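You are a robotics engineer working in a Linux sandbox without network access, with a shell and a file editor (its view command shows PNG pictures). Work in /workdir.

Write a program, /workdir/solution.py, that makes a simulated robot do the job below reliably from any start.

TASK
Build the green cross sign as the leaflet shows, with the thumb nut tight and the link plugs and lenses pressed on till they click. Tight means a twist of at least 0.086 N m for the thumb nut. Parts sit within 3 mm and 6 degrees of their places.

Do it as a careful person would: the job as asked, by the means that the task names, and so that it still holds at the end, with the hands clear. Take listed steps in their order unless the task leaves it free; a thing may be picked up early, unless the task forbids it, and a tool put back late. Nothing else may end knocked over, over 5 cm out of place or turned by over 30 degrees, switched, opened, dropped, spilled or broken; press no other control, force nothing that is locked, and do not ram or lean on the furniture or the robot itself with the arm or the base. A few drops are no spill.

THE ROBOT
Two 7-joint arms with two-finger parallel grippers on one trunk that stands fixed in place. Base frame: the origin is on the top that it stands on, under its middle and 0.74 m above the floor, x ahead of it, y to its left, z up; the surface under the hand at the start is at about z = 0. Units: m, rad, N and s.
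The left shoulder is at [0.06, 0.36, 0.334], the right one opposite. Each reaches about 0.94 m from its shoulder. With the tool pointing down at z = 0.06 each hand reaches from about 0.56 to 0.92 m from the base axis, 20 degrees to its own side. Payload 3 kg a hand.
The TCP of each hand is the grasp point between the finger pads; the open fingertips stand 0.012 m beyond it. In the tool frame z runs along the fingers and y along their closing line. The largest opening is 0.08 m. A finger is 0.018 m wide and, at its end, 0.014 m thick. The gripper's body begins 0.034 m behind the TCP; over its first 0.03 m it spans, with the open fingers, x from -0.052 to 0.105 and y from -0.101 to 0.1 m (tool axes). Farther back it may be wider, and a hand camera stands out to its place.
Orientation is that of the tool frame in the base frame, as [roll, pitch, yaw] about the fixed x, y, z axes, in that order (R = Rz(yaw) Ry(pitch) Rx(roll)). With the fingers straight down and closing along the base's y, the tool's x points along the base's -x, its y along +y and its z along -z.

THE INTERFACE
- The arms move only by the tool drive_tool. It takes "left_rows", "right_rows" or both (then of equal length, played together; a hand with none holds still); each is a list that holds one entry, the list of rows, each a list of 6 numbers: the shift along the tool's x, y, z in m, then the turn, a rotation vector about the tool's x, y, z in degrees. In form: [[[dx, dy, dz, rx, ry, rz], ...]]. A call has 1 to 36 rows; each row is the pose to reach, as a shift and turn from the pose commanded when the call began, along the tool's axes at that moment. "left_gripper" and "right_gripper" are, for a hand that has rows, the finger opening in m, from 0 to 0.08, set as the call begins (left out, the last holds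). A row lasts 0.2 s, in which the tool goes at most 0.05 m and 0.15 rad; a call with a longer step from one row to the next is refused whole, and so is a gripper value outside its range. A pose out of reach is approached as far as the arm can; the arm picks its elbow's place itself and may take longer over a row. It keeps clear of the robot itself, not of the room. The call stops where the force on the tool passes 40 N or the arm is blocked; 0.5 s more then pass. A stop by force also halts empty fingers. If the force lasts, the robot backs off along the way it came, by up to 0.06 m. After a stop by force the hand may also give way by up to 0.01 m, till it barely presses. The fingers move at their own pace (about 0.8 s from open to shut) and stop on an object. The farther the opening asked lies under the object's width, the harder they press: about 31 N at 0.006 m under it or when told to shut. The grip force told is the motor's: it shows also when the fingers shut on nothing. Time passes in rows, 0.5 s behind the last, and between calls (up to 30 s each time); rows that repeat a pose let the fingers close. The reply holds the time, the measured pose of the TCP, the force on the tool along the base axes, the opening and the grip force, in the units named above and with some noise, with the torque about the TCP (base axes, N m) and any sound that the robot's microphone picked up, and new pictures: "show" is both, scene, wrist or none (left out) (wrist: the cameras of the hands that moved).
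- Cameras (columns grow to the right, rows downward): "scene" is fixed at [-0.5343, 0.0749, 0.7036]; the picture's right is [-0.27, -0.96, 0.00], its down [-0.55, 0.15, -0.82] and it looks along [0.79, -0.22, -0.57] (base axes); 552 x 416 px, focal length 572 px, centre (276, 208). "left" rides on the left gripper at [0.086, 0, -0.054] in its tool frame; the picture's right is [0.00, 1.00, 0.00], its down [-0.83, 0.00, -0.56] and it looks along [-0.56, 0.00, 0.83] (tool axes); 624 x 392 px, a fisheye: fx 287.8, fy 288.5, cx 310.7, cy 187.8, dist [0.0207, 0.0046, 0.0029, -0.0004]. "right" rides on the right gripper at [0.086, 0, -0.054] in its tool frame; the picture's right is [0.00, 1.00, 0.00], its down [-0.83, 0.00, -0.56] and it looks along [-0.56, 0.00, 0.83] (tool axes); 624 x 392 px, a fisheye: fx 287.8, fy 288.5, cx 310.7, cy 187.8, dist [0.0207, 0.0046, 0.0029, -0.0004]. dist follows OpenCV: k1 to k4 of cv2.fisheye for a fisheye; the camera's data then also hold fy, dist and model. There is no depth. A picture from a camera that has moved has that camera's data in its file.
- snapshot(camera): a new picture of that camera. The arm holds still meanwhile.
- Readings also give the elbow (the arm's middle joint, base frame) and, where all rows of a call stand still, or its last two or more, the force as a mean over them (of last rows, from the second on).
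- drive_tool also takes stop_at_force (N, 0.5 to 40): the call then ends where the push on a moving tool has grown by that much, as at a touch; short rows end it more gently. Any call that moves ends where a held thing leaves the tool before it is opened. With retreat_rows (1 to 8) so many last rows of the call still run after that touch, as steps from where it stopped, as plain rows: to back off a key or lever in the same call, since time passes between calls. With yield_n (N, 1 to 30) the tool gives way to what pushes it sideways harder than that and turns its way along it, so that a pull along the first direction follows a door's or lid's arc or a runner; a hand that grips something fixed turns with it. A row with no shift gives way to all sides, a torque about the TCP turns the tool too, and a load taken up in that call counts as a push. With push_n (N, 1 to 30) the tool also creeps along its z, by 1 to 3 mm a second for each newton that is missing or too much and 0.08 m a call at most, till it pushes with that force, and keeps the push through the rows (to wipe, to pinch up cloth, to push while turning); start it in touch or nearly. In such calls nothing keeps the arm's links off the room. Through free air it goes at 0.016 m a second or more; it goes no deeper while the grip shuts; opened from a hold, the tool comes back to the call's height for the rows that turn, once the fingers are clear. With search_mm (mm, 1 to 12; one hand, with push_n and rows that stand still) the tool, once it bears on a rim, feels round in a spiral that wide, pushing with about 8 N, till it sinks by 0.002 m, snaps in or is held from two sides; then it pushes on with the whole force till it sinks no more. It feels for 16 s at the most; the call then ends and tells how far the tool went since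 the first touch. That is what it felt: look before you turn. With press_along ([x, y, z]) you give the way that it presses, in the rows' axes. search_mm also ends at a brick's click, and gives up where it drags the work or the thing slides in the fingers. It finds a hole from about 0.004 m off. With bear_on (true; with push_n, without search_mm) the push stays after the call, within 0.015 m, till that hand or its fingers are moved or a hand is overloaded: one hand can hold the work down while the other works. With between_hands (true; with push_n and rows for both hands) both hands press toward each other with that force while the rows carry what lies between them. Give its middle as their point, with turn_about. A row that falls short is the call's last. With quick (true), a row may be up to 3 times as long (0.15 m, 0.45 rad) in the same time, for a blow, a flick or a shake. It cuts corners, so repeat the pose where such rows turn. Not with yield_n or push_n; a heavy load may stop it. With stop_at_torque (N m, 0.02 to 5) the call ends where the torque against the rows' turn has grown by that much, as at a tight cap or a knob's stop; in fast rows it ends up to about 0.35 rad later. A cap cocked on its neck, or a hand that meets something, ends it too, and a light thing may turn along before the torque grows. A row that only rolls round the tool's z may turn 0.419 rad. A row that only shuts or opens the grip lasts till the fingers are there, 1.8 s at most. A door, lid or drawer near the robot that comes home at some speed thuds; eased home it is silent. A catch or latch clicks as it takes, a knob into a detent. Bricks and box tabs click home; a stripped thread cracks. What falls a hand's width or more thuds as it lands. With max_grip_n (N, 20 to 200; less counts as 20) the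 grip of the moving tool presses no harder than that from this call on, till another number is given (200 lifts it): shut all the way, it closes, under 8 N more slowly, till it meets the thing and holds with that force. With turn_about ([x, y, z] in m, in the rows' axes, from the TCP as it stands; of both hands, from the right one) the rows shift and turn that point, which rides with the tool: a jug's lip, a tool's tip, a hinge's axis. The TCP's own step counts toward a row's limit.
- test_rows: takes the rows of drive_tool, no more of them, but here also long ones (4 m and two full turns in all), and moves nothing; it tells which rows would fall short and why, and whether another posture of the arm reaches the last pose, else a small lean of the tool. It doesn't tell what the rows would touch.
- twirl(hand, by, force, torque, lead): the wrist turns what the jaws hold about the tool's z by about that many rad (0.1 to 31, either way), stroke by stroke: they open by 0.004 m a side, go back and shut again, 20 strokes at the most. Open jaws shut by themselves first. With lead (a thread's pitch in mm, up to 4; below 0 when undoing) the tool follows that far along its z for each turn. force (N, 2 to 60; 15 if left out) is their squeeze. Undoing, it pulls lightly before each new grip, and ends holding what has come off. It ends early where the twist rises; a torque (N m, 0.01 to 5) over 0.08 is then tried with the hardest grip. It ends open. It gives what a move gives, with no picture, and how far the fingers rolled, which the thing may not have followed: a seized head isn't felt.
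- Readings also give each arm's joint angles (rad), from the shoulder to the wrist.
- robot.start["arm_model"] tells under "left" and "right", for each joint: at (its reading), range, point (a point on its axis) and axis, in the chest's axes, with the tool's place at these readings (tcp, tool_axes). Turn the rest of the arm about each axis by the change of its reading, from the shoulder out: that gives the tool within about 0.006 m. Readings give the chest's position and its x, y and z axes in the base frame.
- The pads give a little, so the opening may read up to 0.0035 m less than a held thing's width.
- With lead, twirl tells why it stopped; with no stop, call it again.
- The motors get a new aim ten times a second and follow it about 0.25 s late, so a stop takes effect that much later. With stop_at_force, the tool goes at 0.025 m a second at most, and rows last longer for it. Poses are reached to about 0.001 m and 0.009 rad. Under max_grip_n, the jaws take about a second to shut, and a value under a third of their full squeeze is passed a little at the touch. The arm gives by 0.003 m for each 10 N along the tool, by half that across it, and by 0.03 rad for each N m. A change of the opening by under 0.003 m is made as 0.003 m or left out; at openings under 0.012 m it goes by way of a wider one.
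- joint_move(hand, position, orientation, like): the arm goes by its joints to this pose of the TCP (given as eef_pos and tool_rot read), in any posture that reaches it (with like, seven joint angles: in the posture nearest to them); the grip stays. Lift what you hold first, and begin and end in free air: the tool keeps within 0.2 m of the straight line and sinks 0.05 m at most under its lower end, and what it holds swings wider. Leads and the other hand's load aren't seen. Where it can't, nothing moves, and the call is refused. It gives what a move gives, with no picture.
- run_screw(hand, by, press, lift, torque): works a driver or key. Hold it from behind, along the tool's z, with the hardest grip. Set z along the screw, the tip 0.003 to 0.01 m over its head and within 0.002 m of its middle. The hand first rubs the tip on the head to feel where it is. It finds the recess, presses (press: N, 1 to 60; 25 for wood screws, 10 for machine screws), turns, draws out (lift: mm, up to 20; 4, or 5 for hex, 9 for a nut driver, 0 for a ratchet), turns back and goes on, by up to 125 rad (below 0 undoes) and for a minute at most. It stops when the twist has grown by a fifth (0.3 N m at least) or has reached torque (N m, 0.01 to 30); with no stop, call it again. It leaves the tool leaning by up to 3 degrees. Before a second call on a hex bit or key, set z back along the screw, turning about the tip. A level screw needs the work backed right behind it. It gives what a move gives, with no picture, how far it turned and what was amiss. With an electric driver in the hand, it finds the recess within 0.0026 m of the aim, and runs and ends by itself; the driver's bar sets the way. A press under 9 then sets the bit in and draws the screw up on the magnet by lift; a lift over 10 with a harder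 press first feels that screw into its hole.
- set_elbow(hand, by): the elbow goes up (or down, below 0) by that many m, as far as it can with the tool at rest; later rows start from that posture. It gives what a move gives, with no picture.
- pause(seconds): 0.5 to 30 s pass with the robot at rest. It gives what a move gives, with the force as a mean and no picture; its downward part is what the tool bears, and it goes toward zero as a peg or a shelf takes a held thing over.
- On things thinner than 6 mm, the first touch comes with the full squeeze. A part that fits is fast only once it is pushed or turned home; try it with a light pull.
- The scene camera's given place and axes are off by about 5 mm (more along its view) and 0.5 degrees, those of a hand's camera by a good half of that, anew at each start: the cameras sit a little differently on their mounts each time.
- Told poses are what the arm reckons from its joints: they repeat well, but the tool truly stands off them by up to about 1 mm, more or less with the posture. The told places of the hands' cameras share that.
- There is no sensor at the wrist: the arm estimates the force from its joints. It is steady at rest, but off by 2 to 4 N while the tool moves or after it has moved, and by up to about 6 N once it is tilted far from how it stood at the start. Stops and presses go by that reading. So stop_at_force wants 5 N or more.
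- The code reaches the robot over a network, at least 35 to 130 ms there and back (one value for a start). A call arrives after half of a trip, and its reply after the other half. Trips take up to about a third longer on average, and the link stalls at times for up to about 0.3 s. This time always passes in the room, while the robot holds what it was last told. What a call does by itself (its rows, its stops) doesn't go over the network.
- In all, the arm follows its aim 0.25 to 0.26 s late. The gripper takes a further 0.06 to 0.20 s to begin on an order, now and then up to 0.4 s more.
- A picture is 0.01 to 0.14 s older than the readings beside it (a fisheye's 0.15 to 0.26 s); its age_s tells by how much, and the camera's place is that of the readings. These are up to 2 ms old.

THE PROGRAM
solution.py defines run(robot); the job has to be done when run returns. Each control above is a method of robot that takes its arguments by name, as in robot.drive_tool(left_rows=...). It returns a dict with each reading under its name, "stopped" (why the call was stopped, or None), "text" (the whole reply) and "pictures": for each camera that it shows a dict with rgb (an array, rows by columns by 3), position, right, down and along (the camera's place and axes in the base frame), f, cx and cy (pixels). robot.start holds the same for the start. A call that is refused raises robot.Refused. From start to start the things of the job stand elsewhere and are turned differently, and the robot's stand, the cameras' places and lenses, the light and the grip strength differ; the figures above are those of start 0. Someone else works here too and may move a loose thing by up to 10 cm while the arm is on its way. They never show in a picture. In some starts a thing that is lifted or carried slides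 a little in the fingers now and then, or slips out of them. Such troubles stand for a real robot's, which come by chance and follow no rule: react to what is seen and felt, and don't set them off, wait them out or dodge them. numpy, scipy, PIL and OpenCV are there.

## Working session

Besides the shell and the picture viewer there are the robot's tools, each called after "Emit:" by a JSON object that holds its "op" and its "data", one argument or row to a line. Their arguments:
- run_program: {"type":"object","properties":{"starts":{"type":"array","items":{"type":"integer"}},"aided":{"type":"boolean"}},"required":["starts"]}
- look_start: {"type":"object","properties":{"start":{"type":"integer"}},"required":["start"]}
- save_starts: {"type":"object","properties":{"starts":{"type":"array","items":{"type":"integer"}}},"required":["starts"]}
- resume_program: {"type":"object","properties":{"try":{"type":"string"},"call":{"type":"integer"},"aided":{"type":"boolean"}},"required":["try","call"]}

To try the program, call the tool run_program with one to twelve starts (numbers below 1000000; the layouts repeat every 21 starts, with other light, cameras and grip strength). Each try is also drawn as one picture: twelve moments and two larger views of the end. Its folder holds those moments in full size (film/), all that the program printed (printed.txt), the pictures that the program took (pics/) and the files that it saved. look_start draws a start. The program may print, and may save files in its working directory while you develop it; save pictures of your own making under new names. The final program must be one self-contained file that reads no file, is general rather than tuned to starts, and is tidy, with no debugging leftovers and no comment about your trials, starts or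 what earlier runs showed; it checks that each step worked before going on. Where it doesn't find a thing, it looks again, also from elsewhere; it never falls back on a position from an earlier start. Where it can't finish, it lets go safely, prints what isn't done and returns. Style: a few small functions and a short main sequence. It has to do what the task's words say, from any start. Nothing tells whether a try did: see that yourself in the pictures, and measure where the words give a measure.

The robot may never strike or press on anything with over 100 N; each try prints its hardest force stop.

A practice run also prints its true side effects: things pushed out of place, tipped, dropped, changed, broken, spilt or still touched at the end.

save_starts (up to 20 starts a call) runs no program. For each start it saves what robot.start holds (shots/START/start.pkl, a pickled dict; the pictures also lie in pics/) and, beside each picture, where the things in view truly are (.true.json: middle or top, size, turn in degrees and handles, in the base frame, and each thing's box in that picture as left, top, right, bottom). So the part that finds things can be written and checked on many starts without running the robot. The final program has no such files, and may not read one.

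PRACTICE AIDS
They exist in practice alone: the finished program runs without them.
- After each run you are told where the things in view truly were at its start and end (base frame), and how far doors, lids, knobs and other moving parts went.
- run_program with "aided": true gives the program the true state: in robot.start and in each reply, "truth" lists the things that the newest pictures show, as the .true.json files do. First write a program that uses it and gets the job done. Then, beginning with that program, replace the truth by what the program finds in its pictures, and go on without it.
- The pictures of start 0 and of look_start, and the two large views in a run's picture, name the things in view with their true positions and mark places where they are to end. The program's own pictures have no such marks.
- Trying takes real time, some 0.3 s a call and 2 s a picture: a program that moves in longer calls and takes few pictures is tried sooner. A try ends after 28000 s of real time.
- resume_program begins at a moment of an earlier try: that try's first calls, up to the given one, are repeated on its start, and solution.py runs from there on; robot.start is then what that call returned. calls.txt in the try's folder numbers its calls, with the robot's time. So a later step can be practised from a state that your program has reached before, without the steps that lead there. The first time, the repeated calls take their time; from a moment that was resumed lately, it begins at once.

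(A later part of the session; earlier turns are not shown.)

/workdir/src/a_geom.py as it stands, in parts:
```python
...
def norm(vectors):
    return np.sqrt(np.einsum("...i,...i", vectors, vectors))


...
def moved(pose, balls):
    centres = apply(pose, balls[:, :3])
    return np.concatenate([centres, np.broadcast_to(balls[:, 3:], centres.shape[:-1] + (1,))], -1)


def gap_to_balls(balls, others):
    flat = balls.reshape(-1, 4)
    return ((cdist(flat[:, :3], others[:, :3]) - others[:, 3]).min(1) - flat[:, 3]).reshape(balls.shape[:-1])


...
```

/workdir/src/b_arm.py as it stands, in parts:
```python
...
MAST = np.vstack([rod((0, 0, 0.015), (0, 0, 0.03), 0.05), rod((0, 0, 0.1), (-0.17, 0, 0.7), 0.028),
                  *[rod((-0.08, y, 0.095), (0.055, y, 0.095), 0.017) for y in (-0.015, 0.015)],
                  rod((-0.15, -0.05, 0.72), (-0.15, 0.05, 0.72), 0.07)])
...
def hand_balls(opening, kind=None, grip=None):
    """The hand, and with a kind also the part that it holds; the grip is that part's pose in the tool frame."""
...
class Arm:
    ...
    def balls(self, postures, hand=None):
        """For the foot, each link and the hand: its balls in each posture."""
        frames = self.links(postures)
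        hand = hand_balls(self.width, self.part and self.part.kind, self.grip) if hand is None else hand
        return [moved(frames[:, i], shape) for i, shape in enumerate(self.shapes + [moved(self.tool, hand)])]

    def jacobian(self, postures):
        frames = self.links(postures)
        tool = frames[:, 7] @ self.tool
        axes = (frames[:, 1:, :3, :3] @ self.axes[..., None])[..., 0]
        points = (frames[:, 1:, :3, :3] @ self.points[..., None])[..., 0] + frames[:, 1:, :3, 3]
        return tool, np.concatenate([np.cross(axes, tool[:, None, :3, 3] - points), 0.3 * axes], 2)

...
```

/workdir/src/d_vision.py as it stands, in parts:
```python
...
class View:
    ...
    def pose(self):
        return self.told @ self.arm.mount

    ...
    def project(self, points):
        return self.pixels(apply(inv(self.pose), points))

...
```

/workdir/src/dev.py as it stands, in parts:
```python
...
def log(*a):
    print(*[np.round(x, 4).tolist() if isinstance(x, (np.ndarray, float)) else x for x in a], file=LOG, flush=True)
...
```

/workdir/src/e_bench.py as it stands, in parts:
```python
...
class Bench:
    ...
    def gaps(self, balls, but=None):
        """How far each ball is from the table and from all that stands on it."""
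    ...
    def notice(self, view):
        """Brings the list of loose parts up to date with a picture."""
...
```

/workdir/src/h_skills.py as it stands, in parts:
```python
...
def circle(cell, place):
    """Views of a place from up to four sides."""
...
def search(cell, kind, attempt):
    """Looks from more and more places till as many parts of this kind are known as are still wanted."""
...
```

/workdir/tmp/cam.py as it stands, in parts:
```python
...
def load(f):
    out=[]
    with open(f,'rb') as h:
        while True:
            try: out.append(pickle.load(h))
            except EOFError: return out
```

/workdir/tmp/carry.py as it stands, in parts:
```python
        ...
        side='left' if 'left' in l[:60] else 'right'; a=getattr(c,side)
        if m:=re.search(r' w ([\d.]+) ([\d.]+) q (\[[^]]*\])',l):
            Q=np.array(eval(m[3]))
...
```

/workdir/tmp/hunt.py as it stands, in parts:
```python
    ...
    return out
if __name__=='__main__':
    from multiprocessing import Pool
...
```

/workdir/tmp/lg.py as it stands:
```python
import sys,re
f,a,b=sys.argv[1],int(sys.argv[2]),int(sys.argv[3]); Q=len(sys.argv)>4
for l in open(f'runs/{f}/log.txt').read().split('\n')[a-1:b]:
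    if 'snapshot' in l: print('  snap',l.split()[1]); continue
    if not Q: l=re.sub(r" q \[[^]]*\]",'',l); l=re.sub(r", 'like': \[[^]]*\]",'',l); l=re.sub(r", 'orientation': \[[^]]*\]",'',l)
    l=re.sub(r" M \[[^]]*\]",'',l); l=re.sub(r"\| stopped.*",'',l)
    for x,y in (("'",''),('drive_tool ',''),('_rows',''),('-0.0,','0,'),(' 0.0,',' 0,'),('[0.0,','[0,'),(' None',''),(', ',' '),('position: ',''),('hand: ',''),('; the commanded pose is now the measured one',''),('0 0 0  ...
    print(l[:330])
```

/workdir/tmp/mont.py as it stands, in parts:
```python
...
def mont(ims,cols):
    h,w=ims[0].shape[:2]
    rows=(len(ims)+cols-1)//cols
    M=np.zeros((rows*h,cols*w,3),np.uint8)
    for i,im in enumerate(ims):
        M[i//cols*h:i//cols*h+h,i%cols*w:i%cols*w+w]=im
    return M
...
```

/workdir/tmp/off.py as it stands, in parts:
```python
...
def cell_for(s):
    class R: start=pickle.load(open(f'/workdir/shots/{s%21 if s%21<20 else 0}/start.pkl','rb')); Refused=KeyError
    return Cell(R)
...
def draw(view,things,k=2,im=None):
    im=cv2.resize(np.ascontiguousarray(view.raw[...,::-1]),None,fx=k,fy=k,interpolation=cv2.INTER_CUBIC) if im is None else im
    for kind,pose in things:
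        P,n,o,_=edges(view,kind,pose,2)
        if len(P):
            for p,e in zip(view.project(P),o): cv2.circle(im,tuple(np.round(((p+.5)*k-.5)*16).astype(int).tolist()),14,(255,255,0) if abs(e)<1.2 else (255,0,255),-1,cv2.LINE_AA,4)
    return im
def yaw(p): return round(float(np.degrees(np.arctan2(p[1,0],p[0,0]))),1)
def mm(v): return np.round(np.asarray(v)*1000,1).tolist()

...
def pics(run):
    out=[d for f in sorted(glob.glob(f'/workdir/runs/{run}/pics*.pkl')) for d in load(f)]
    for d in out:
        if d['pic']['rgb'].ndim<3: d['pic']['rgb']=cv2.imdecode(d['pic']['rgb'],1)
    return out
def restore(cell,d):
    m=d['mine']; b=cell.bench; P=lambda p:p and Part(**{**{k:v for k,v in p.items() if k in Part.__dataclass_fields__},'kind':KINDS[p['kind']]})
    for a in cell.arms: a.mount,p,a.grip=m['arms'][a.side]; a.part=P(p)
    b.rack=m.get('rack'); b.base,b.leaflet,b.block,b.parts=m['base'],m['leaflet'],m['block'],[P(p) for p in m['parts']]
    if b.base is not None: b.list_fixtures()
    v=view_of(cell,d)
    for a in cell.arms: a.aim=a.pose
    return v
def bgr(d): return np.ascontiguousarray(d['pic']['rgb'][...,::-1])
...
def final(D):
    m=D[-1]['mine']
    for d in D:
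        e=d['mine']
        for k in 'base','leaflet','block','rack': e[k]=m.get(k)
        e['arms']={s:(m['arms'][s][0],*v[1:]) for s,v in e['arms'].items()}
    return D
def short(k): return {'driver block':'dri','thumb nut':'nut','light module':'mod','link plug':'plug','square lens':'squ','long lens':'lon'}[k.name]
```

```bash
cd /workdir && python3 tmp/lg.py 018_start6 98 112 | cut -c1-260; echo ...; python3 tmp/lg.py 018_start6 136 148 q | cut -c1-330; echo ...; python3 tmp/lg.py 018_start6 199 206 q | cut -c1-420
```

```text
>> seated [0.5 -1.7 0.1 -0.2 0 0.3] [0.62 52.7 1.0]
# 90 168.6 {right: [still 1] right_gripper: 0.08} -> [0.3644 -0.1797 0.0933] F [-0.7 0.2 -1.7] w 0.0799 0.1 
# 91 171.2 joint_move {right [0.19 0.088 0.092]} -> [0.1895 0.088 0.0918] F [-0.7 -0.5 -2.6] w 0.0799 0.1 
# 92 172.8 joint_move {right [0.093 0.066 0.065]} -> [0.0938 0.0664 0.0648] F [1.0 0.7 -1.2] w 0.0799 0.1 
# 93 173.6 {right: [still 1]} -> [0.0939 0.0664 0.0648] F [0.7 0.6 -1.4] w 0.0799 0.1 
  snap 94
>> seen thumb nut [0.1 1.3 0 0 0 -1.1] 0.7355 0.0
# 95 177.0 {right: [-0.0001 -0.0013 0.0449 -0.7601 0 0.8442 9] stop_at_force: 7} -> [0.0653 0.0576 0.031] F [-0.3 1.3 -0.6] w 0.0799 0.0 
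# 96 178.2 {right: [-0.01 0 0.0111 0 0 0 4] stop_at_force: 7} -> [0.0656 0.0577 0.0289] F [-2.0 0.5 0.3] w 0.0799 0.0 stopped in row 3 (right hand): the force on the tool changed by as much as was asked; the commanded pose now lies on the rows line as far alon
# 97 178.9 {right: [0.0017 0 -0.0019 0 0 0 1]} -> [0.065 0.0574 0.0313] F [-1.9 0.1 -1.4] w 0.0799 0.1 
# 98 180.1 {right: [0.0006 -0.0002 -0.0444 -0.0548 0.0014 0.3531 3]} -> [0.0933 0.0645 0.0651] F [-1.6 1.2 -1.1] w 0.0799 0.0 
>> SETBACK the fingers met something on their way to the thumb nut
>> SETBACK no thumb nut is within reach
# 99 196.4 joint_move {right [0.094 0.065 0.25]} -> [0.094 0.0645 0.2505] F [0.7 0.9 -0.7] w 0.0799 0.1 
# 100 197.2 {right: [still 1]} -> [0.0942 0.0646 0.2503] F [0.4 0.9 -0.6] w 0.0799 0.0 
...
# 124 213.3 {right: [-0.0053 0.0005 0.0083 -0.82 -1.0566 -2.2647 1]} -> [0.0437 0.0782 0.0439] F [-1.4 0.8 0.2] w 0.0297 0.2 q [0.579 0.6 0.892 2.44 -0.895 0.616 -1.951] 
# 125 joint_move {right [0.049 0.101 0.073] orientation: [-3.142 0 1.043] like: [1.269 0.298 0.284 2.516 -0.243 0.349 -2.414]} REFUSED it found no way there; nothing moved
# 126 joint_move {right [0.042 0.073 0.038] orientation: [3.079 0.113 1.051] like: [0.924 0.449 0.588 2.478 -0.569 0.482 -2.182]} REFUSED it found no way there; nothing moved
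# 127 214.2 {right: [-0.0046 0.0014 0.0064 -0.6721 -1.0182 -1.1978 1]} -> [0.0415 0.0731 0.0383] F [0.3 1.1 -0.4] w 0.0297 0.1 q [0.572 0.63 0.902 2.436 -0.93 0.646 -1.937] 
# 128 joint_move {right [0.049 0.101 0.073] orientation: [-3.142 0 1.043] like: [1.269 0.298 0.284 2.516 -0.243 0.349 -2.414]} REFUSED it found no way there; nothing moved
# 129 joint_move {right [0.04 0.068 0.033] orientation: [3.068 0.128 1.06] like: [0.921 0.464 0.593 2.476 -0.586 0.497 -2.175]} REFUSED it found no way there; nothing moved
# 130 215.1 {right: [-0.0045 0.0006 0.0055 -0.6971 -0.8311 -0.5955 1]} -> [0.0412 0.072 0.037] F [0.1 0.7 -0.8] w 0.0297 0.0 q [0.572 0.635 0.902 2.433 -0.927 0.654 -1.95] right hand out of reach approached as far as the arm can: row 1 (row 1: the arm would meet the robots body; short by 0.005 m and 0.017 rad)
# 131 215.8 {right: [-0.0034 0.0009 0.0043 -0.2928 -0.6323 -0.2783 1]} -> [0.0413 0.072 0.037] F [0 0.7 -0.8] w 0.0297 0.1 q [0.572 0.635 0.902 2.433 -0.927 0.654 -1.95] right hand out of reach approached as far as the arm can: row 1 (row 1: the arm would meet the robots body; short by 0.006 m and 0.017 rad)
# 132 joint_move {right [0.049 0.101 0.073] orientation: [-3.142 0 1.043] like: [1.269 0.298 0.284 2.516 -0.243 0.349 -2.414]} REFUSED it found no way there; nothing moved
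# 133 joint_move {right [0.04 0.067 0.032] orientation: [3.067 0.133 1.065] like: [0.921 0.467 0.593 2.474 -0.585 0.501 -2.182]} REFUSED it found no way there; nothing moved
# 134 216.7 {right: [-0.0039 0.0011 0.0051 -0.4013 -0.8635 -0.5656 1]} -> [0.0413 0.072 0.037] F [0 0.8 -0.8] w 0.0297 0.0 q [0.572 0.635 0.902 2.433 -0.927 0.654 -1.95] right hand out of reach approached as far as the arm can: row 1 (row 1: the arm would meet the robots body; short by 0.007 m and 0.017 rad)
# 135 217.5 {right: [-0.0039 0.0011 0.0051 -0.4013 -0.8635 -0.5656 1]} -> [0.0413 0.072 0.037] F [0.2 0.7 -0.8] w 0.0297 0.0 q [0.572 0.635 0.902 2.433 -0.927 0.654 -1.95] right hand out of reach approached as far as the arm can: row 1 (row 1: the arm would meet the robots body; short by 0.007 m and 0.017 rad)
>> SETBACK the right hand did not get to [0.04 0.07 0.03]
...
# 183 joint_move {right [0.021 0.045 0.105] orientation: [3.006 0.393 1.587] like: [0.282 1.396 1.494 2.299 -1.244 1.733 -2.19]} REFUSED it found no way there; nothing moved
# 184 243.5 {right: [-0.0063 -0.0065 -0.0126 2.2171 0.8387 -5.5141 1]} -> [0.0299 0.0462 0.093] F [-1.7 0.2 -3.0] w 0.0297 0.0 q [0.283 1.6 1.527 2.274 -1.377 1.93 -2.066] right hand out of reach approached as far as the arm can: row 1 (row 1: the arm would meet the robots body; short by 0.016 m and 0.105 rad)
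# 185 244.3 {right: [-0.0063 -0.0066 -0.0126 2.2171 0.8387 -5.5141 1]} -> [0.0299 0.0462 0.093] F [-2.0 0.3 -3.0] w 0.0297 0.0 q [0.283 1.6 1.527 2.274 -1.377 1.93 -2.066] right hand out of reach approached as far as the arm can: row 1 (row 1: the arm would meet the robots body; short by 0.016 m and 0.105 rad)
>> SETBACK the right hand did not get to [0.02 0.05 0.11]
# 186 246.8 joint_move {right [0.495 -0.624 0.384] orientation: [2.854 -0.888 -2.329] like: [-0.947 0.327 0.763 1.667 -0.744 2.02 -0.843]} -> [0.3787 -0.1853 0.0994] F [0 1.5 2.8] w 0.0297 0.0 q [-0.239 1.11 1.122 2.059 -1.049 2.199 -1.59] stopped (right hand): the force on the tool passed its limit at 186 N (the readings are fr
```

View /workdir/runs/018_start6/film.png

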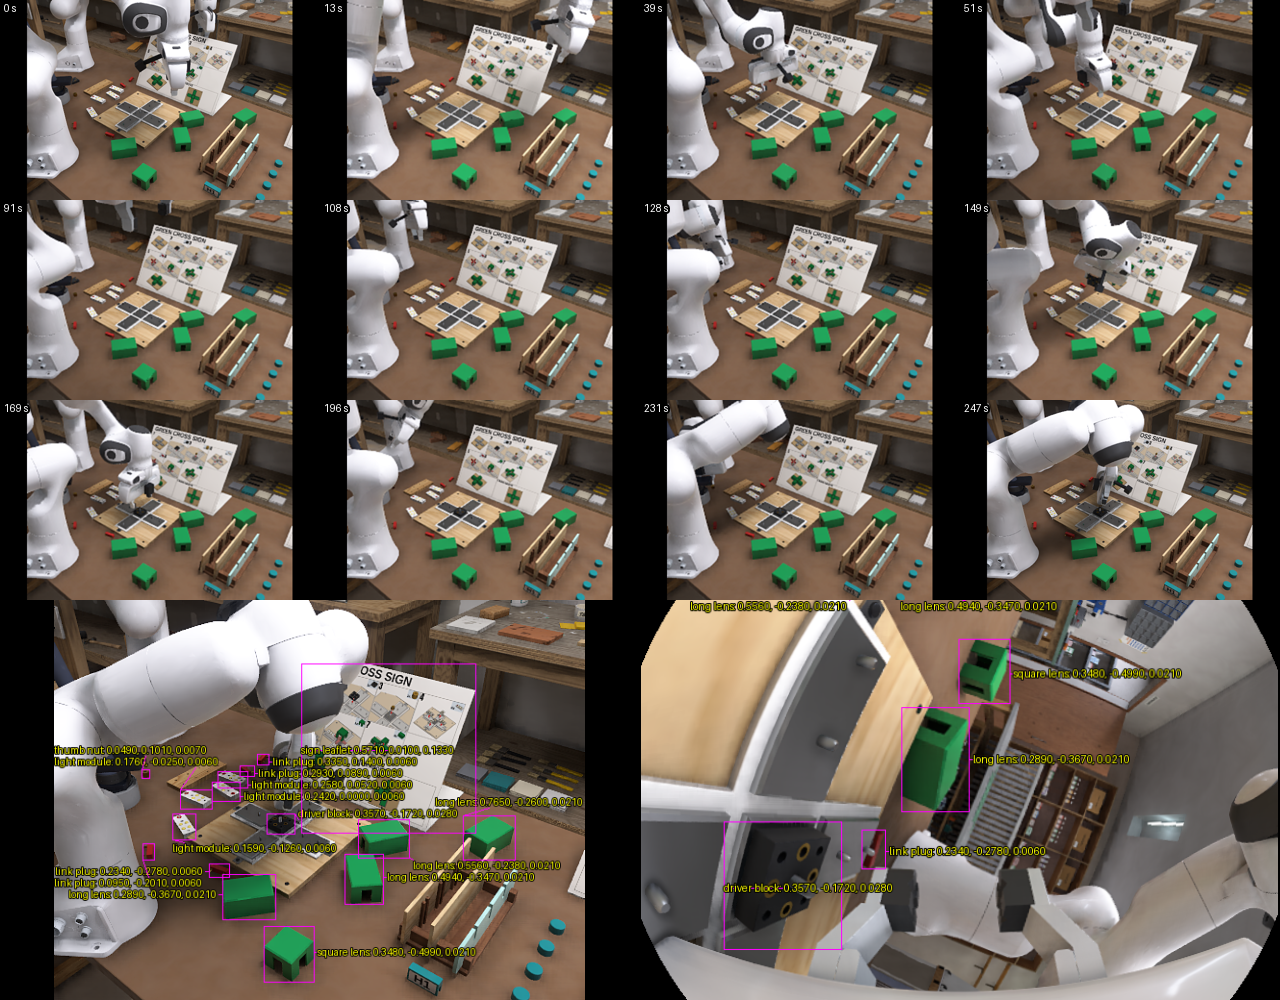

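```bash
cd /workdir && grep -h -o "the arm would [a-z' ]*\|row [0-9]*: [a-z' ]*;" runs/*/log.txt | sed 's/row [0-9]*: //' | sort | uniq -c; grep -l test_rows runs/*/log.txt runs/*/printed.txt runs/*/calls.txt | head; cat > tmp/guard.py <<'E'
from off import *
import re
def events():
    bad,good=[],[]
    for f in glob.glob('/workdir/runs/*/log.txt'):
        for l in open(f):
            if (m:=re.search(r" q (\[[^]]*\])",l)):
                side='left' if re.search(r"'left",l[:60]) else 'right'
                (bad if 'robots body' in l.replace("'",'') else good).append((side,np.array(eval(m[1])),f.split('/')[3]))
    return bad,good
if __name__=='__main__':
    bad,good=events(); c=cell_for(6); seen=[]
    for side,q,run in bad:
        if any(norm(q-o)<.1 for o in seen): continue
        seen.append(q); a=c.left if side=='left' else c.right
        L=a.balls(q,hand_balls(.04)); s=''
        for i in range(3,8):
            B=L[i][0]; d=norm(B[:,:2])-B[:,3]; j=d.argmin(); s+=f' | {i}: r{d[j]*1e3:.0f} z{B[j,2]*1e3:.0f} m{gap_to_balls(B,MAST).min()*1e3:.0f}'
        print(run,side[0],mm(a.jacobian(q)[0][0,:3,3]),s)
E
OMP_NUM_THREADS=1 python3 tmp/guard.py
```

```text
     14 the arm would meet the other arm;
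     27 the arm would meet the robot's body;
runs/004_start7/calls.txt
runs/006_start7/calls.txt
runs/013_start0/calls.txt
runs/014_start0/calls.txt
016_start2 r [262.7, -148.4, 86.1]  | 3: r557 z351 m550 | 4: r473 z308 m455 | 5: r308 z302 m302 | 6: r254 z219 m210 | 7: r245 z156 m179
016_start22 l [92.5, -157.6, 65.6]  | 3: r232 z512 m295 | 4: r146 z419 m197 | 5: r31 z296 m33 | 6: r138 z193 m118 | 7: r79 z130 m41
016_start7 r [362.1, -144.5, 118.9]  | 3: r376 z643 m348 | 4: r416 z483 m451 | 5: r384 z294 m365 | 6: r334 z357 m297 | 7: r297 z195 m240
017_start6 r [86.4, 80.3, 228.0]  | 3: r235 z653 m166 | 4: r68 z593 m123 | 5: r27 z449 m84 | 6: r83 z358 m100 | 7: r26 z289 m18
018_start6 r [84.0, 85.2, 227.7]  | 3: r236 z656 m177 | 4: r75 z593 m138 | 5: r30 z448 m86 | 6: r83 z358 m98 | 7: r21 z289 m16
018_start6 r [41.9, 72.5, 37.4]  | 3: r183 z586 m238 | 4: r126 z430 m180 | 5: r52 z252 m61 | 6: r52 z171 m33 | 7: r34 z101 m-3
018_start6 r [38.0, 65.3, 51.1]  | 3: r199 z591 m250 | 4: r133 z439 m188 | 5: r49 z266 m62 | 6: r47 z184 m30 | 7: r27 z115 m-5
018_start6 r [8.8, 68.6, 44.8]  | 3: r298 z478 m351 | 4: r188 z351 m219 | 5: r57 z257 m63 | 6: r55 z176 m31 | 7: r29 z111 m0
018_start6 r [41.0, 47.0, 74.9]  | 3: r330 z276 m304 | 4: r183 z289 m194 | 5: r64 z294 m71 | 6: r55 z194 m32 | 7: r22 z140 m-1
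018_start6 r [29.8, 46.2, 93.4]  | 3: r335 z381 m322 | 4: r186 z315 m207 | 5: r59 z312 m71 | 6: r51 z215 m30 | 7: r18 z160 m-1
018_start14 l [177.4, 187.8, 103.3]  | 3: r223 z650 m186 | 4: r123 z499 m154 | 5: r91 z295 m100 | 6: r174 z349 m175 | 7: r134 z150 m87
```

```bash
cd /workdir && tail -32 runs/014_start0/solution.py | cut -c1-260; grep test_rows runs/014_start0/log.txt | sed -n '1p;30p;60p' | cut -c1-600; grep -c test_rows runs/01[34]_start0/calls.txt; head -c 1500 runs/014_start0/printed.txt
```

```text
            extra = ' | '.join(l for l in r['text'].split('\n') if not l.startswith(('left_', 'right_', 'chest', 'clock', 'taken', 'left joints', 'right joints')))
            if 'clock' in r and side != 'scene': log('#', s.n, r['clock'], name, short, '->', r[side + '_eef_pos'], 'F', r[side + '_ft_force'], 'M', r[side + '_moment'], 'w', r[side + '_width'], r[side + '_grasp_force'], 'q', r[side + '_joint angles'], r['stop
            else: log('#', s.n, name, short, extra)
            for c, p in r.get('pictures', {}).items():
                pickle.dump(dict(n=s.n, cam=c, pic=p, truth=r.get('truth'), state={k: v for k, v in s.last.items() if k not in ('pictures', 'text', 'truth')}), s.pics); s.pics.flush()
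            return r
        return f
def note(*a):
    def f(x):
        if isinstance(x, np.ndarray) and x.shape == (6,): return np.round(x / [MM, MM, MM, DEG, DEG, DEG], 1).tolist()
        if isinstance(x, tuple): return [round(float(v), 2) for v in x]
        return x
    log('>>', *[f(x) for x in a])
def run(robot):
    robot=Spy(robot); cell=Cell(robot); out=[]; b=cell.bench
    for a in cell.arms: a.move(shift(z=max(0,0.36-a.pose[2,3]))@a.pose, opening=.03)
    b.base=shift(.358,-.1725,.006)@turn('z',45*DEG); b.leaflet=shift(.565,.005)@turn('z',-44*DEG)@shift(y=-.0965)@ON_ITS_STAND; b.list_fixtures()
    b.fixtures.append((shift(.4,-.2,0),(2,2,.09)))
    L,R=cell.arms
    jobs=[(L,'R',frm,rel,t,0) for frm in (20,40,70,97) for rel,t in ((0,0),(0,20),(0,35),(0,50),(0,65),(30,50),(-30,50),(180,0),(180,-20),(180,-28))]
    jobs+=[(L,'R',40,rel,t,ro) for rel,t,ro in ((90,0,20),(90,0,-20),(45,35,20),(45,35,-20))]
    jobs+=[(R,'R',frm,rel,t,0) for frm in (0,40,80) for rel,t in ((0,0),(0,20),(180,0),(180,-20))]
    for a,name,frm,rel,t,ro in jobs:
        goal={'mast':(0,0),'R':(.06,-.36),'L':(.06,.36)}[name]
        poses=[shift(*goal,.012)@turn('z',frm*DEG)@shift(r)@turn('z',rel*DEG)@turn('x',ro*DEG)@turn('y',t*DEG)@DOWN for r in np.arange(.235,.059,-.005)]
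        cell.park(cell.other(a))
        try:
            cell.travel(a,shift(z=.1)@poses[0])
            r=robot.r.test_rows(**a.rows(poses))
        except (robot.Refused,Setback) as e: r={'text':'REF '+str(e)}
        out.append(dict(side=a.side,name=name,frm=frm,rel=rel,ro=ro,t=t,poses=poses,q=a.posture,text=r['text']))
    pickle.dump(out,open('tests.pkl','wb'))
runs/013_start0/calls.txt:288
runs/014_start0/calls.txt:32
```

```bash
cd /workdir && python3 -c "
import pickle
T=pickle.load(open('runs/014_start0/tests.pkl','rb'))
for t in T[:40:13]: print(t['text'][:900]); print()
T=pickle.load(open('runs/013_start0/tests.pkl','rb'))
print(T[0].keys()); import collections; print(collections.Counter((t['side'],t.get('name')) for t in T))
"; tail -16 runs/013_start0/solution.py | cut -c1-240
```

```text
REF the left arm cannot go on: it found no way there; nothing moved

left hand would fall short: row 23, 24, 25, 26, 27, 28, 29, 30, 31, 32, 33, 34, 35, 36 (row 23: the arm would meet the robot's body; short by 0.004 m and 0.0 rad; no clear posture reaches the last pose from here)

left hand would fall short: row 23, 24, 25, 26, 27, 28, 29, 30, 31, 32, 33, 34, 35, 36 (row 23: the arm would meet the robot's body; short by 0.006 m and 0.0 rad; no clear posture reaches the last pose from here)

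REF the left arm cannot reach [ 0.03 -0.13  0.11]

dict_keys(['side', 'name', 'frm', 'h', 'z', 't', 'poses', 'q', 'r'])
Counter({('left', 'mast'): 72, ('right', 'mast'): 72, ('left', 'R'): 48, ('right', 'R'): 48, ('left', 'L'): 24, ('right', 'L'): 24})
    log('>>', *[f(x) for x in a])
def run(robot):
    robot=Spy(robot); cell=Cell(robot); out=[]
    for a in cell.arms: a.move(shift(z=max(0,0.36-a.pose[2,3]))@a.pose)
    for a in cell.arms:
        cell.park(cell.other(a))
        for h0 in ((-120,0) if a is cell.left else (0,120)):
            cell.travel(a,shift(.33,-.1,.36)@turn('z',h0*DEG)@DOWN)
            for name,goal,frm in (('mast',(0,0),0),('mast',(0,0),-60),('mast',(0,0),60),('R',(.06,-.36),60),('R',(.06,-.36),0),('L',(.06,.36),-70)):
                for h in (h0-60,h0-20,h0+20,h0+60):
                    for z,t in ((.0135,0),(.07,0),(.0135,-20)):
                        poses=[shift(*goal,z)@turn('z',frm*DEG)@shift(r)@turn('z',(h-frm)*DEG)@turn('y',t*DEG)@DOWN for r in np.arange(.225,.049,-.005)]
                        try: r=robot.r.test_rows(**a.rows(poses))
                        except robot.Refused as e: r={'text':'REF '+str(e)}
                        out.append(dict(side=a.side,name=name,frm=frm,h=h,z=z,t=t,poses=poses,q=a.posture,r={k:v for k,v in r.items() if k!='pictures'}))
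    pickle.dump(out,open('tests.pkl','wb'))
```

```bash
cd /workdir && cat > tmp/t.py <<'E'
from off import *
D=final(pics('018_start6')); c=cell_for(6); ims=[]
def drawballs(v,B,im,k):
    for b in B:
        p=v.project(b[None,:3])[0]; d=norm(b[:3]-v.eye)
        if d>1.2*b[3] and norm(p-v.centre)<400: cv2.circle(im,tuple(((p+.5)*k).astype(int).tolist()),int(288*k*np.arcsin(b[3]/d)),(0,255,255),1)
    return im
for d in D:
    v=restore(c,d); p=v.project(np.array([[0,0,.05]]))[0]
    ok=30<p[0]<600 and 20<p[1]<370
    print(d['n'],d['cam'],mm(v.eye),ok,[t['centre'] for t in d['truth'] if t['name']=='thumb nut'])
    if ok: ims.append(np.clip(255*(bgr(d)/255)**.6,0,255).astype(np.uint8))
cv2.imwrite('tmp/a.png',mont(ims[-4:],2))
E
OMP_NUM_THREADS=1 python3 tmp/t.py
```

```text
6 left [439.2, 232.5, 408.1] False [[0.07, 0.029, 0.007]]
10 right [590.0, -299.3, 407.0] False [[0.07, 0.029, 0.007]]
13 right [352.5, -501.6, 406.3] False [[0.07, 0.029, 0.007]]
16 right [325.6, -506.9, 406.8] False [[0.07, 0.029, 0.007]]
20 right [222.9, -125.4, 406.9] True [[0.07, 0.029, 0.007]]
23 right [362.7, -189.3, 407.5] False [[0.07, 0.029, 0.007]]
26 right [386.2, -229.5, 206.1] True [[0.07, 0.029, 0.007]]
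29 right [316.4, -126.9, 205.7] False [[0.07, 0.029, 0.007]]
33 left [407.6, -141.9, 207.5] True [[0.07, 0.029, 0.007]]
36 left [298.6, -198.2, 207.6] False [[0.07, 0.029, 0.007]]
67 right [-1.7, 226.9, 126.9] True [[0.07, 0.029, 0.007]]
72 right [-1.0, 227.2, 69.5] False [[0.07, 0.029, 0.007]]
76 right [-1.3, 226.4, 126.5] True [[0.07, 0.029, 0.007]]
82 right [302.9, -117.5, 149.3] False [[0.07, 0.029, 0.007]]
89 right [303.5, -117.8, 150.1] False [[0.07, 0.029, 0.007]]
94 right [67.5, 59.4, 165.0] True [[0.07, 0.029, 0.007]]
101 right [67.8, 58.4, 350.5] True [[0.049, 0.101, 0.007]]
```

View /workdir/tmp/a.png

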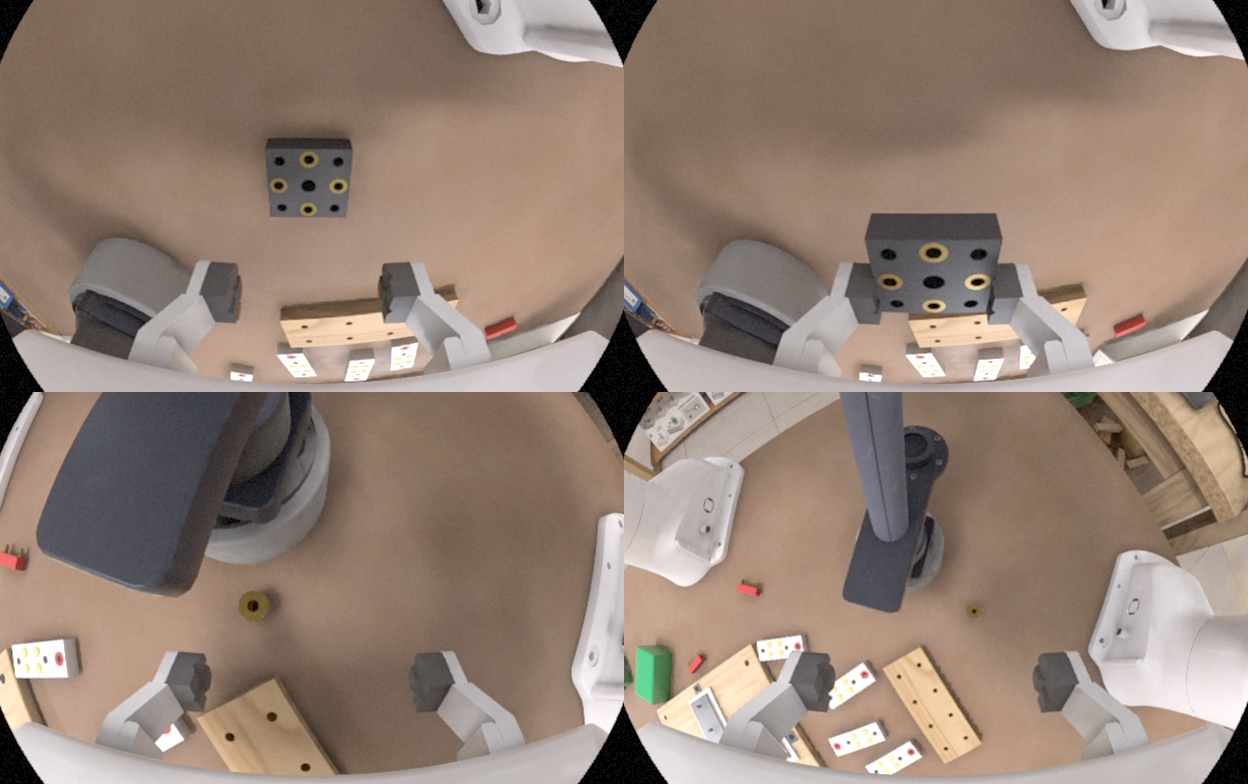

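```bash
cd /workdir && cat > tmp/t.py <<'E'
from off import *
from scipy.optimize import least_squares
D=final(pics('018_start6')); c=cell_for(6)
V={d['n']:restore(c,d) for d in D if d['n'] in (94,101,67)}
def tri(*obs):
    r=least_squares(lambda x:np.concatenate([V[n].project(x[None])[0]-p for n,p in obs]),[.05,0,.09]); return mm(r.x),np.round(abs(r.fun).max(),1)
print('top front -y',tri((94,(35,542-392)),(101,(841-624,602-392))))
print('top front +y',tri((94,(152,596-392)),(101,(900-624,613-392))))
d=[d for d in D if d['n']==94][0]; restore(c,d); a=c.right
P=a.pose.copy(); P[:3,3]=[.0656,.0577,.0289]; H=moved(P,hand_balls(.08)); g=gap_to_balls(H,MAST); print([(mm(H[i]),round(g[i]*1e3,1)) for i in np.argsort(g)[:3]]); g=c.bench.gaps(H); print([(mm(H[i]),round(g[i]*1e3,1)) for i in np.argsort(g)[:3]])
print(np.round(P,3))
E
OMP_NUM_THREADS=1 python3 tmp/t.py
```

```text
top front -y ([70.7, -25.0, 106.7], np.float64(4.8))
top front +y ([71.8, 29.7, 116.1], np.float64(1.2))
[([67.0, 13.1, 26.5, 3.5], np.float64(14.9)), ([69.0, 5.8, 26.4, 3.5], np.float64(15.8)), ([68.8, 13.5, 24.9, 3.5], np.float64(16.8))]
[([75.7, 15.4, 18.4, 3.5], np.float64(4.0)), ([73.9, 14.9, 20.1, 3.5], np.float64(5.4)), ([79.2, 16.3, 22.5, 3.5], np.float64(6.6))]
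[[-0.719 -0.258 -0.645  0.066]
 [-0.194  0.966 -0.17   0.058]
 [ 0.668  0.003 -0.745  0.029]
 [ 0.     0.     0.     1.   ]]
```

```bash
cd /workdir && for x in "12 133" "12 212" "12 258" "14 336" "14 350" "14 366"; do set -- $x; python3 tmp/lg.py 018_start$1 $(($2-6)) $(($2-3)) | grep -v snap | cut -c1-175; echo; done; grep -h -o "stopped in row.*" runs/018_start12/log.txt | head -1
```

```text
>> seen thumb nut [0.7 -0.6 0 0 0 -0.3] 0.7895 0.0
# 115 217.9 {left: [0.0007 0.0006 0.03 0 0 0.296 7] stop_at_force: 7} -> [0.3408 -0.0795 0.0544] F [-1.0 0.1 0.5] w 0.03 0.1 
# 116 220.3 {left: [0 0 0.029 0 0 0 8] stop_at_force: 7} -> [0.3404 -0.0799 0.0296] F [-0.5 -0.7 1.7] w 0.0302 0.2 stopped in row 8 (left hand): the force on the tool changed 

>> seen light module [0 -0.7 0 0 0 0.1] 0.779 345.5
# 179 456.7 {right: [0.0007 0 0.03 0.0001 -0.0004 -0.0568 7] stop_at_force: 7} -> [0.3262 0.0619 0.0402] F [-1.0 2.1 1.5] w 0.0799 0.0 
# 180 458.7 {right: [0 0 0.027 0 0 0 7] stop_at_force: 7} -> [0.3262 0.0621 0.0243] F [0.1 1.6 0.3] w 0.0799 0.1 stopped in row 6 (right hand): the force on the tool changed b

>> seen light module [0.5 0 0 0 0 -0.1] 0.7876 150.3
# 217 511.1 {left: [0 -0.0005 0.03 0.0001 -0.0003 0.1186 7] stop_at_force: 7} -> [0.331 0.0651 0.0398] F [-0.6 1.0 0.7] w 0.0799 0.0 
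# 218 513.0 {left: [0 0 0.027 0 0 0 7] stop_at_force: 7} -> [0.3318 0.0645 0.0242] F [0 0.2 0.9] w 0.0799 0.1 stopped in row 6 (left hand): the force on the tool changed by as

>> seen link plug [-0.4 0 -1.7 0 0.2 -0.0] 0.7283 18.6
# 280 582.2 {right: [0.0004 0.0018 0.03 0 0 -0.1597 7] stop_at_force: 7} -> [0.3058 0.0035 0.0401] F [0.2 0.4 0.0] w 0.0241 0.0 
# 281 584.0 {right: [0 0 0.027 0 0 0 7] stop_at_force: 7} -> [0.3058 0.004 0.0239] F [0.1 -1.9 0.8] w 0.0241 0.1 stopped in row 6 (right hand): the force on the tool changed b

>> seen link plug [0.2 0 -0.6 0 0.1 0.0] 0.7407 20.0
# 292 600.6 {right: [0.0002 -0.0007 0.03 0 0.0001 -0.1487 7] stop_at_force: 7} -> [0.3054 0.0047 0.0402] F [0.2 -2.4 0.4] w 0.0241 0.1 
# 293 602.4 {right: [0 0 0.027 0 0 0 7] stop_at_force: 7} -> [0.3057 0.0039 0.0241] F [0.3 -2.9 -0.1] w 0.0241 0.1 stopped in row 6 (right hand): the force on the tool changed

>> seen link plug [0.5 0 0.9 0 -0.7 -0.0] 0.66 4.0
# 306 628.0 {left: [0.0006 0.001 0.03 0.0001 0 0.7376 7] stop_at_force: 7} -> [0.3068 0.0036 0.0408] F [-0.4 1.7 0.4] w 0.0241 0.1 
# 307 629.8 {left: [0 0 0.027 0 0 0 7] stop_at_force: 7} -> [0.3065 0.0041 0.0243] F [1.0 1.0 -0.4] w 0.0241 0.1 stopped in row 6 (left hand): the force on the tool changed by

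stopped in row 8 (left hand): the force on the tool changed by as much as was asked; the commanded pose now lies on the row's line, as far along as the tool got stopped in row 8 (left hand): the force on the tool changed by as much as was asked; the commanded pose now lies on the row's line, as far along as the tool got
```

```bash
cd /workdir && cat > tmp/show.py <<'E'
from off import *
# show.py RUN:n[:zoom] ... -> picture with my model (after next picture) and truth
ims=[]; cache={}
for a in sys.argv[1:]:
    run,n,*z=a.split(':'); n=int(n); z=float(z[0]) if z else 1
    D=cache.setdefault(run,None) or final(pics(run)); cache[run]=D; c=cell_for(int(run.split('start')[1]))
    d=[d for d in D if d['n']<=n][-1]; v=restore(c,d); arm=v.arm
    if not arm.part: c.bench.notice(v)
    things=[(p.kind,p.pose) for p in c.bench.parts]+([(arm.part.kind,arm.pose@arm.grip)] if arm.part else [])
    im=cv2.getRectSubPix(draw(v,things,z),(420,330),(312*z,(196 if z==1 else 235)*z)); cv2.putText(im,f"{run[9:]}/{d['n']}",(2,14),0,.5,(0,255,255),1); ims.append(im)
    print(a,'tool',mm(arm.pose[:3,3]),'true',[(t['name'][-4:],mm(t['centre']),t['yaw'],t['tilt']) for t in d['truth'] or [] if norm((np.array(t['centre'])-arm.pose[:3,3])[:2])<.05],'mine',[(short(k),mm(p[:3,3]),yaw(p)) for k,p in things if norm((p-arm.pose)[:2,3])<.05])
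cv2.imwrite('tmp/a.png',mont(ims,3))
E
OMP_NUM_THREADS=1 python3 tmp/show.py 018_start12:115:1.3 018_start12:179:0.9 018_start12:217:0.9 018_start14:280:1.3 018_start14:292:1.3 018_start14:306:1.3
```

```text
018_start12:115:1.3 tool [341.9, -79.9, 85.2] true [(' nut', [341.0, -80.0, 19.0], 170.0, 0)] mine [('nut', [340.6, -79.9, 19.0], 179.3)]
018_start12:179:0.9 tool [326.8, 62.1, 70.4] true [('dule', [328.0, 62.0, 6.0], -50.0, 0)] mine [('mod', [326.6, 61.7, 6.0], -50.5)]
018_start12:217:0.9 tool [330.5, 65.5, 70.4] true [('dule', [328.0, 62.0, 6.0], -50.0, 0)] mine [('mod', [327.7, 61.6, 6.0], -50.5)]
018_start14:280:1.3 tool [307.4, 3.4, 70.3] true [('plug', [305.0, -5.0, 6.0], 79.0, 90)] mine [('plug', [308.5, -5.8, 6.0], 79.1)]
018_start14:292:1.3 tool [306.1, 4.1, 70.6] true [('plug', [305.0, -5.0, 6.0], 79.0, 90)] mine [('plug', [308.5, -5.0, 6.0], 79.2)]
018_start14:306:1.3 tool [305.4, 3.7, 70.3] true [('plug', [305.0, -5.0, 6.0], 79.0, 90)] mine [('plug', [309.2, -5.3, 6.0], 78.3)]
```

View /workdir/tmp/a.png

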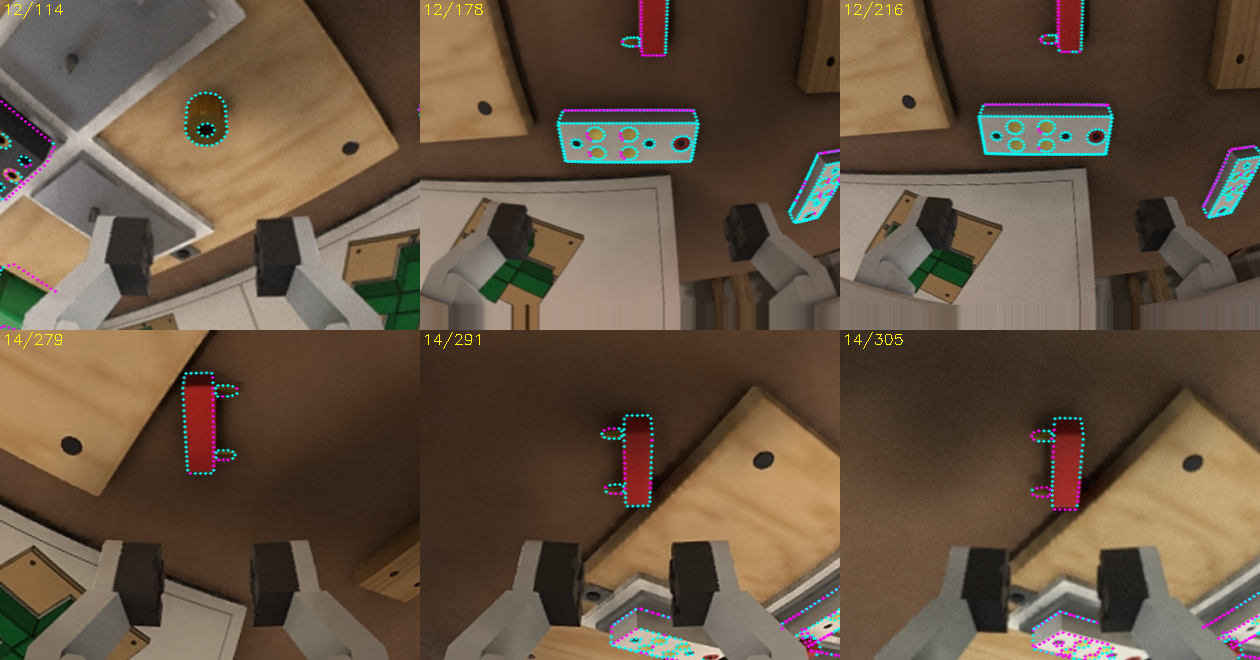

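```bash
cd /workdir && python3 tmp/lg.py 018_start12 476 489 | cut -c1-200; echo; python3 tmp/lg.py 018_start14 436 448 | cut -c1-200; echo; python3 tmp/lg.py 018_start14 305 314 | cut -c1-200;  OMP_NUM_THREADS=1 python3 tmp/show.py 018_start12:399:1.3 018_start12:408:1.3 018_start12:415:1.3 018_start14:368:1.3 018_start14:378:1.3 018_start14:385:1.3 | cut -c1-50
```

```text
# 407 824.2 joint_move {left [0.338 -0.152 0.103]} -> [0.3382 -0.1519 0.1034] F [-0.7 0.4 0.4] w 0.0111 32.3 
# 408 825.0 {left: [still 1]} -> [0.3381 -0.152 0.1035] F [-0.7 0.5 0.4] w 0.0111 31.9 
  snap 409
>> grip link plug [0 -0.4 0.4 0 0.8 -0.0] [0.74 17.6 0.57]
# 410 827.0 {left: [0 0 0.0296 0.0015 -0.8242 0.0118 6] stop_at_force: 7} -> [0.3382 -0.1517 0.0737] F [-1.0 0.8 0.0] w 0.0111 31.7 
# 411 830.4 {left: [0.0004 0 0.025 0 0 0 13] stop_at_force: 7} -> [0.3384 -0.1527 0.0531] F [-0.4 -0.1 1.2] w 0.0111 32.0 stopped in row 13 (left hand): the force on the tool changed by as much as was
>> short 0.0044
# 412 840.4 {left: [still 3] push_n: 12 search_mm: 3} -> [0.3391 -0.1535 0.0498] F [-1.6 1.7 0.2] w 0.0111 32.2 stopped in row 3 (left hand): it sank and bears again or is held from two sides the left
>> searched [2.1 0 -1.1 -0.1 -0.7 -0.0]
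# 413 844.5 {left: [0.0007 0 0.028 0 0 0 35] stop_at_force: 30} -> [0.3391 -0.1537 0.0487] F [1.2 0.6 0.9] w 0.0111 32.1 stopped in row 17 (left hand): the force on the tool changed by as much as was 
# 414 849.1 {left: [0.0007 0 0.028 0 0 0 36] stop_at_force: 36} -> [0.3391 -0.1538 0.0486] F [0.8 2.0 0.7] w 0.0111 31.5 stopped in row 20 (left hand): the force on the tool changed by as much as was 
# 415 850.2 {left: [-0.0007 0 -0.0252 0 0 0 2]} -> [0.3384 -0.153 0.0733] F [-1.1 2.0 -0.2] w 0.0111 32.0 
# 416 851.4 {left: [-0.0027 -0.0002 -0.0299 0.0191 0.6799 -0.088 3]} -> [0.3369 -0.151 0.104] F [-0.6 0.4 -1.7] w 0.0111 32.0 
>> SETBACK the link plug did not click

# 372 723.7 {left: [still 1]} -> [0.338 -0.1522 0.1036] F [0.3 2.1 0.3] w 0.0111 31.4 
  snap 373
>> grip link plug [-0.2 0 0 0 0.2 -0.0] [0.55 11.1 0.6]
# 374 725.8 {left: [0.0002 0 0.03 0.0016 -0.1629 0.0002 7] stop_at_force: 7} -> [0.3381 -0.1526 0.0738] F [0.8 1.6 -1.3] w 0.0111 30.8 
# 375 728.9 {left: [0 0 0.025 0 0 0 13] stop_at_force: 7} -> [0.338 -0.1525 0.0547] F [-0.6 1.6 -0.5] w 0.0111 30.8 stopped in row 13 (left hand): the force on the tool changed by as much as was asked
>> short 0.0062
# 376 733.8 {left: [still 3] push_n: 12 search_mm: 3} -> [0.3379 -0.1523 0.0495] F [-0.5 1.5 -0.5] w 0.0111 30.8 stopped in row 3 (left hand): it sank and bears again or is held from two sides the lef
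>> searched [-0.2 0 -1.0 0.1 -0.2 0.3]
# 377 737.9 {left: [0.0001 0 0.028 0 0 0 36] stop_at_force: 30} -> [0.3379 -0.1526 0.0482] F [0 1.7 0.2] w 0.0111 30.9 stopped in row 18 (left hand): the force on the tool changed by as much as was as
# 378 742.5 {left: [0.0001 0 0.028 0 0 0 36] stop_at_force: 36} -> [0.3378 -0.1528 0.0478] F [0.3 1.0 -0.9] w 0.0111 31.0 stopped in row 20 (left hand): the force on the tool changed by as much as was
# 379 743.4 {left: [-0.0001 0 -0.0257 0 0 0 2]} -> [0.3378 -0.1523 0.0732] F [0.7 1.2 -1.8] w 0.0111 30.6 
# 380 744.6 {left: [0.0004 0.0004 -0.03 -0.0982 0.2379 -0.3452 3]} -> [0.3379 -0.1512 0.1031] F [0.6 1.1 -0.4] w 0.0111 31.0 
>> SETBACK the link plug did not click

  snap 260
>> grip link plug [-0.1 -0.1 0.3 0 0.8 -0.0] [0.69 16.7 0.57]
# 261 540.6 {left: [0.0001 0 0.0297 0.0012 -0.7991 0.0024 6] stop_at_force: 7} -> [0.378 -0.1527 0.074] F [0 0.5 0.1] w 0.0111 31.1 
# 262 543.8 {left: [0.0003 -0.0001 0.025 0 0 0 13] stop_at_force: 7} -> [0.3791 -0.1517 0.0545] F [0.4 1.8 -1.6] w 0.0111 30.9 stopped in row 13 (left hand): the force on the tool changed by as much a
>> short 0.006
# 263 550.4 {left: [still 3] push_n: 12 search_mm: 3} -> [0.38 -0.1514 0.0486] F [-0.7 0.5 0.7] w 0.0111 31.4 stopped in row 3 (left hand): it sank and bears again or is held from two sides the left t
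>> searched [1.6 0.6 0 -0.1 0.2 -0.5]
# 264 554.2 {left: [0.0002 -0.0002 0.028 0 0 0 36] stop_at_force: 30} -> [0.3802 -0.1517 0.0481] F [-1.2 1.7 0.6] w 0.0111 31.0 stopped in row 16 (left hand): the force on the tool changed by as much 
>> home [1.6 -0.9 -0.5 0.1 -0.6 0.5]
# 265 555.6 {left: [still 1] left_gripper: 0.018} -> [0.3803 -0.1517 0.0481] F [-1.7 1.0 1.0] w 0.0183 0.1 
018_start12:399:1.3 tool [300.3, 5.6, 207.3] true 
018_start12:408:1.3 tool [300.3, 5.6, 207.3] true 
018_start12:415:1.3 tool [338.1, -152.0, 103.5] tr
018_start14:368:1.3 tool [300.1, 5.2, 205.1] true 
018_start14:378:1.3 tool [338.0, -152.2, 103.6] tr
018_start14:385:1.3 tool [337.7, -152.4, 103.8] tr
```

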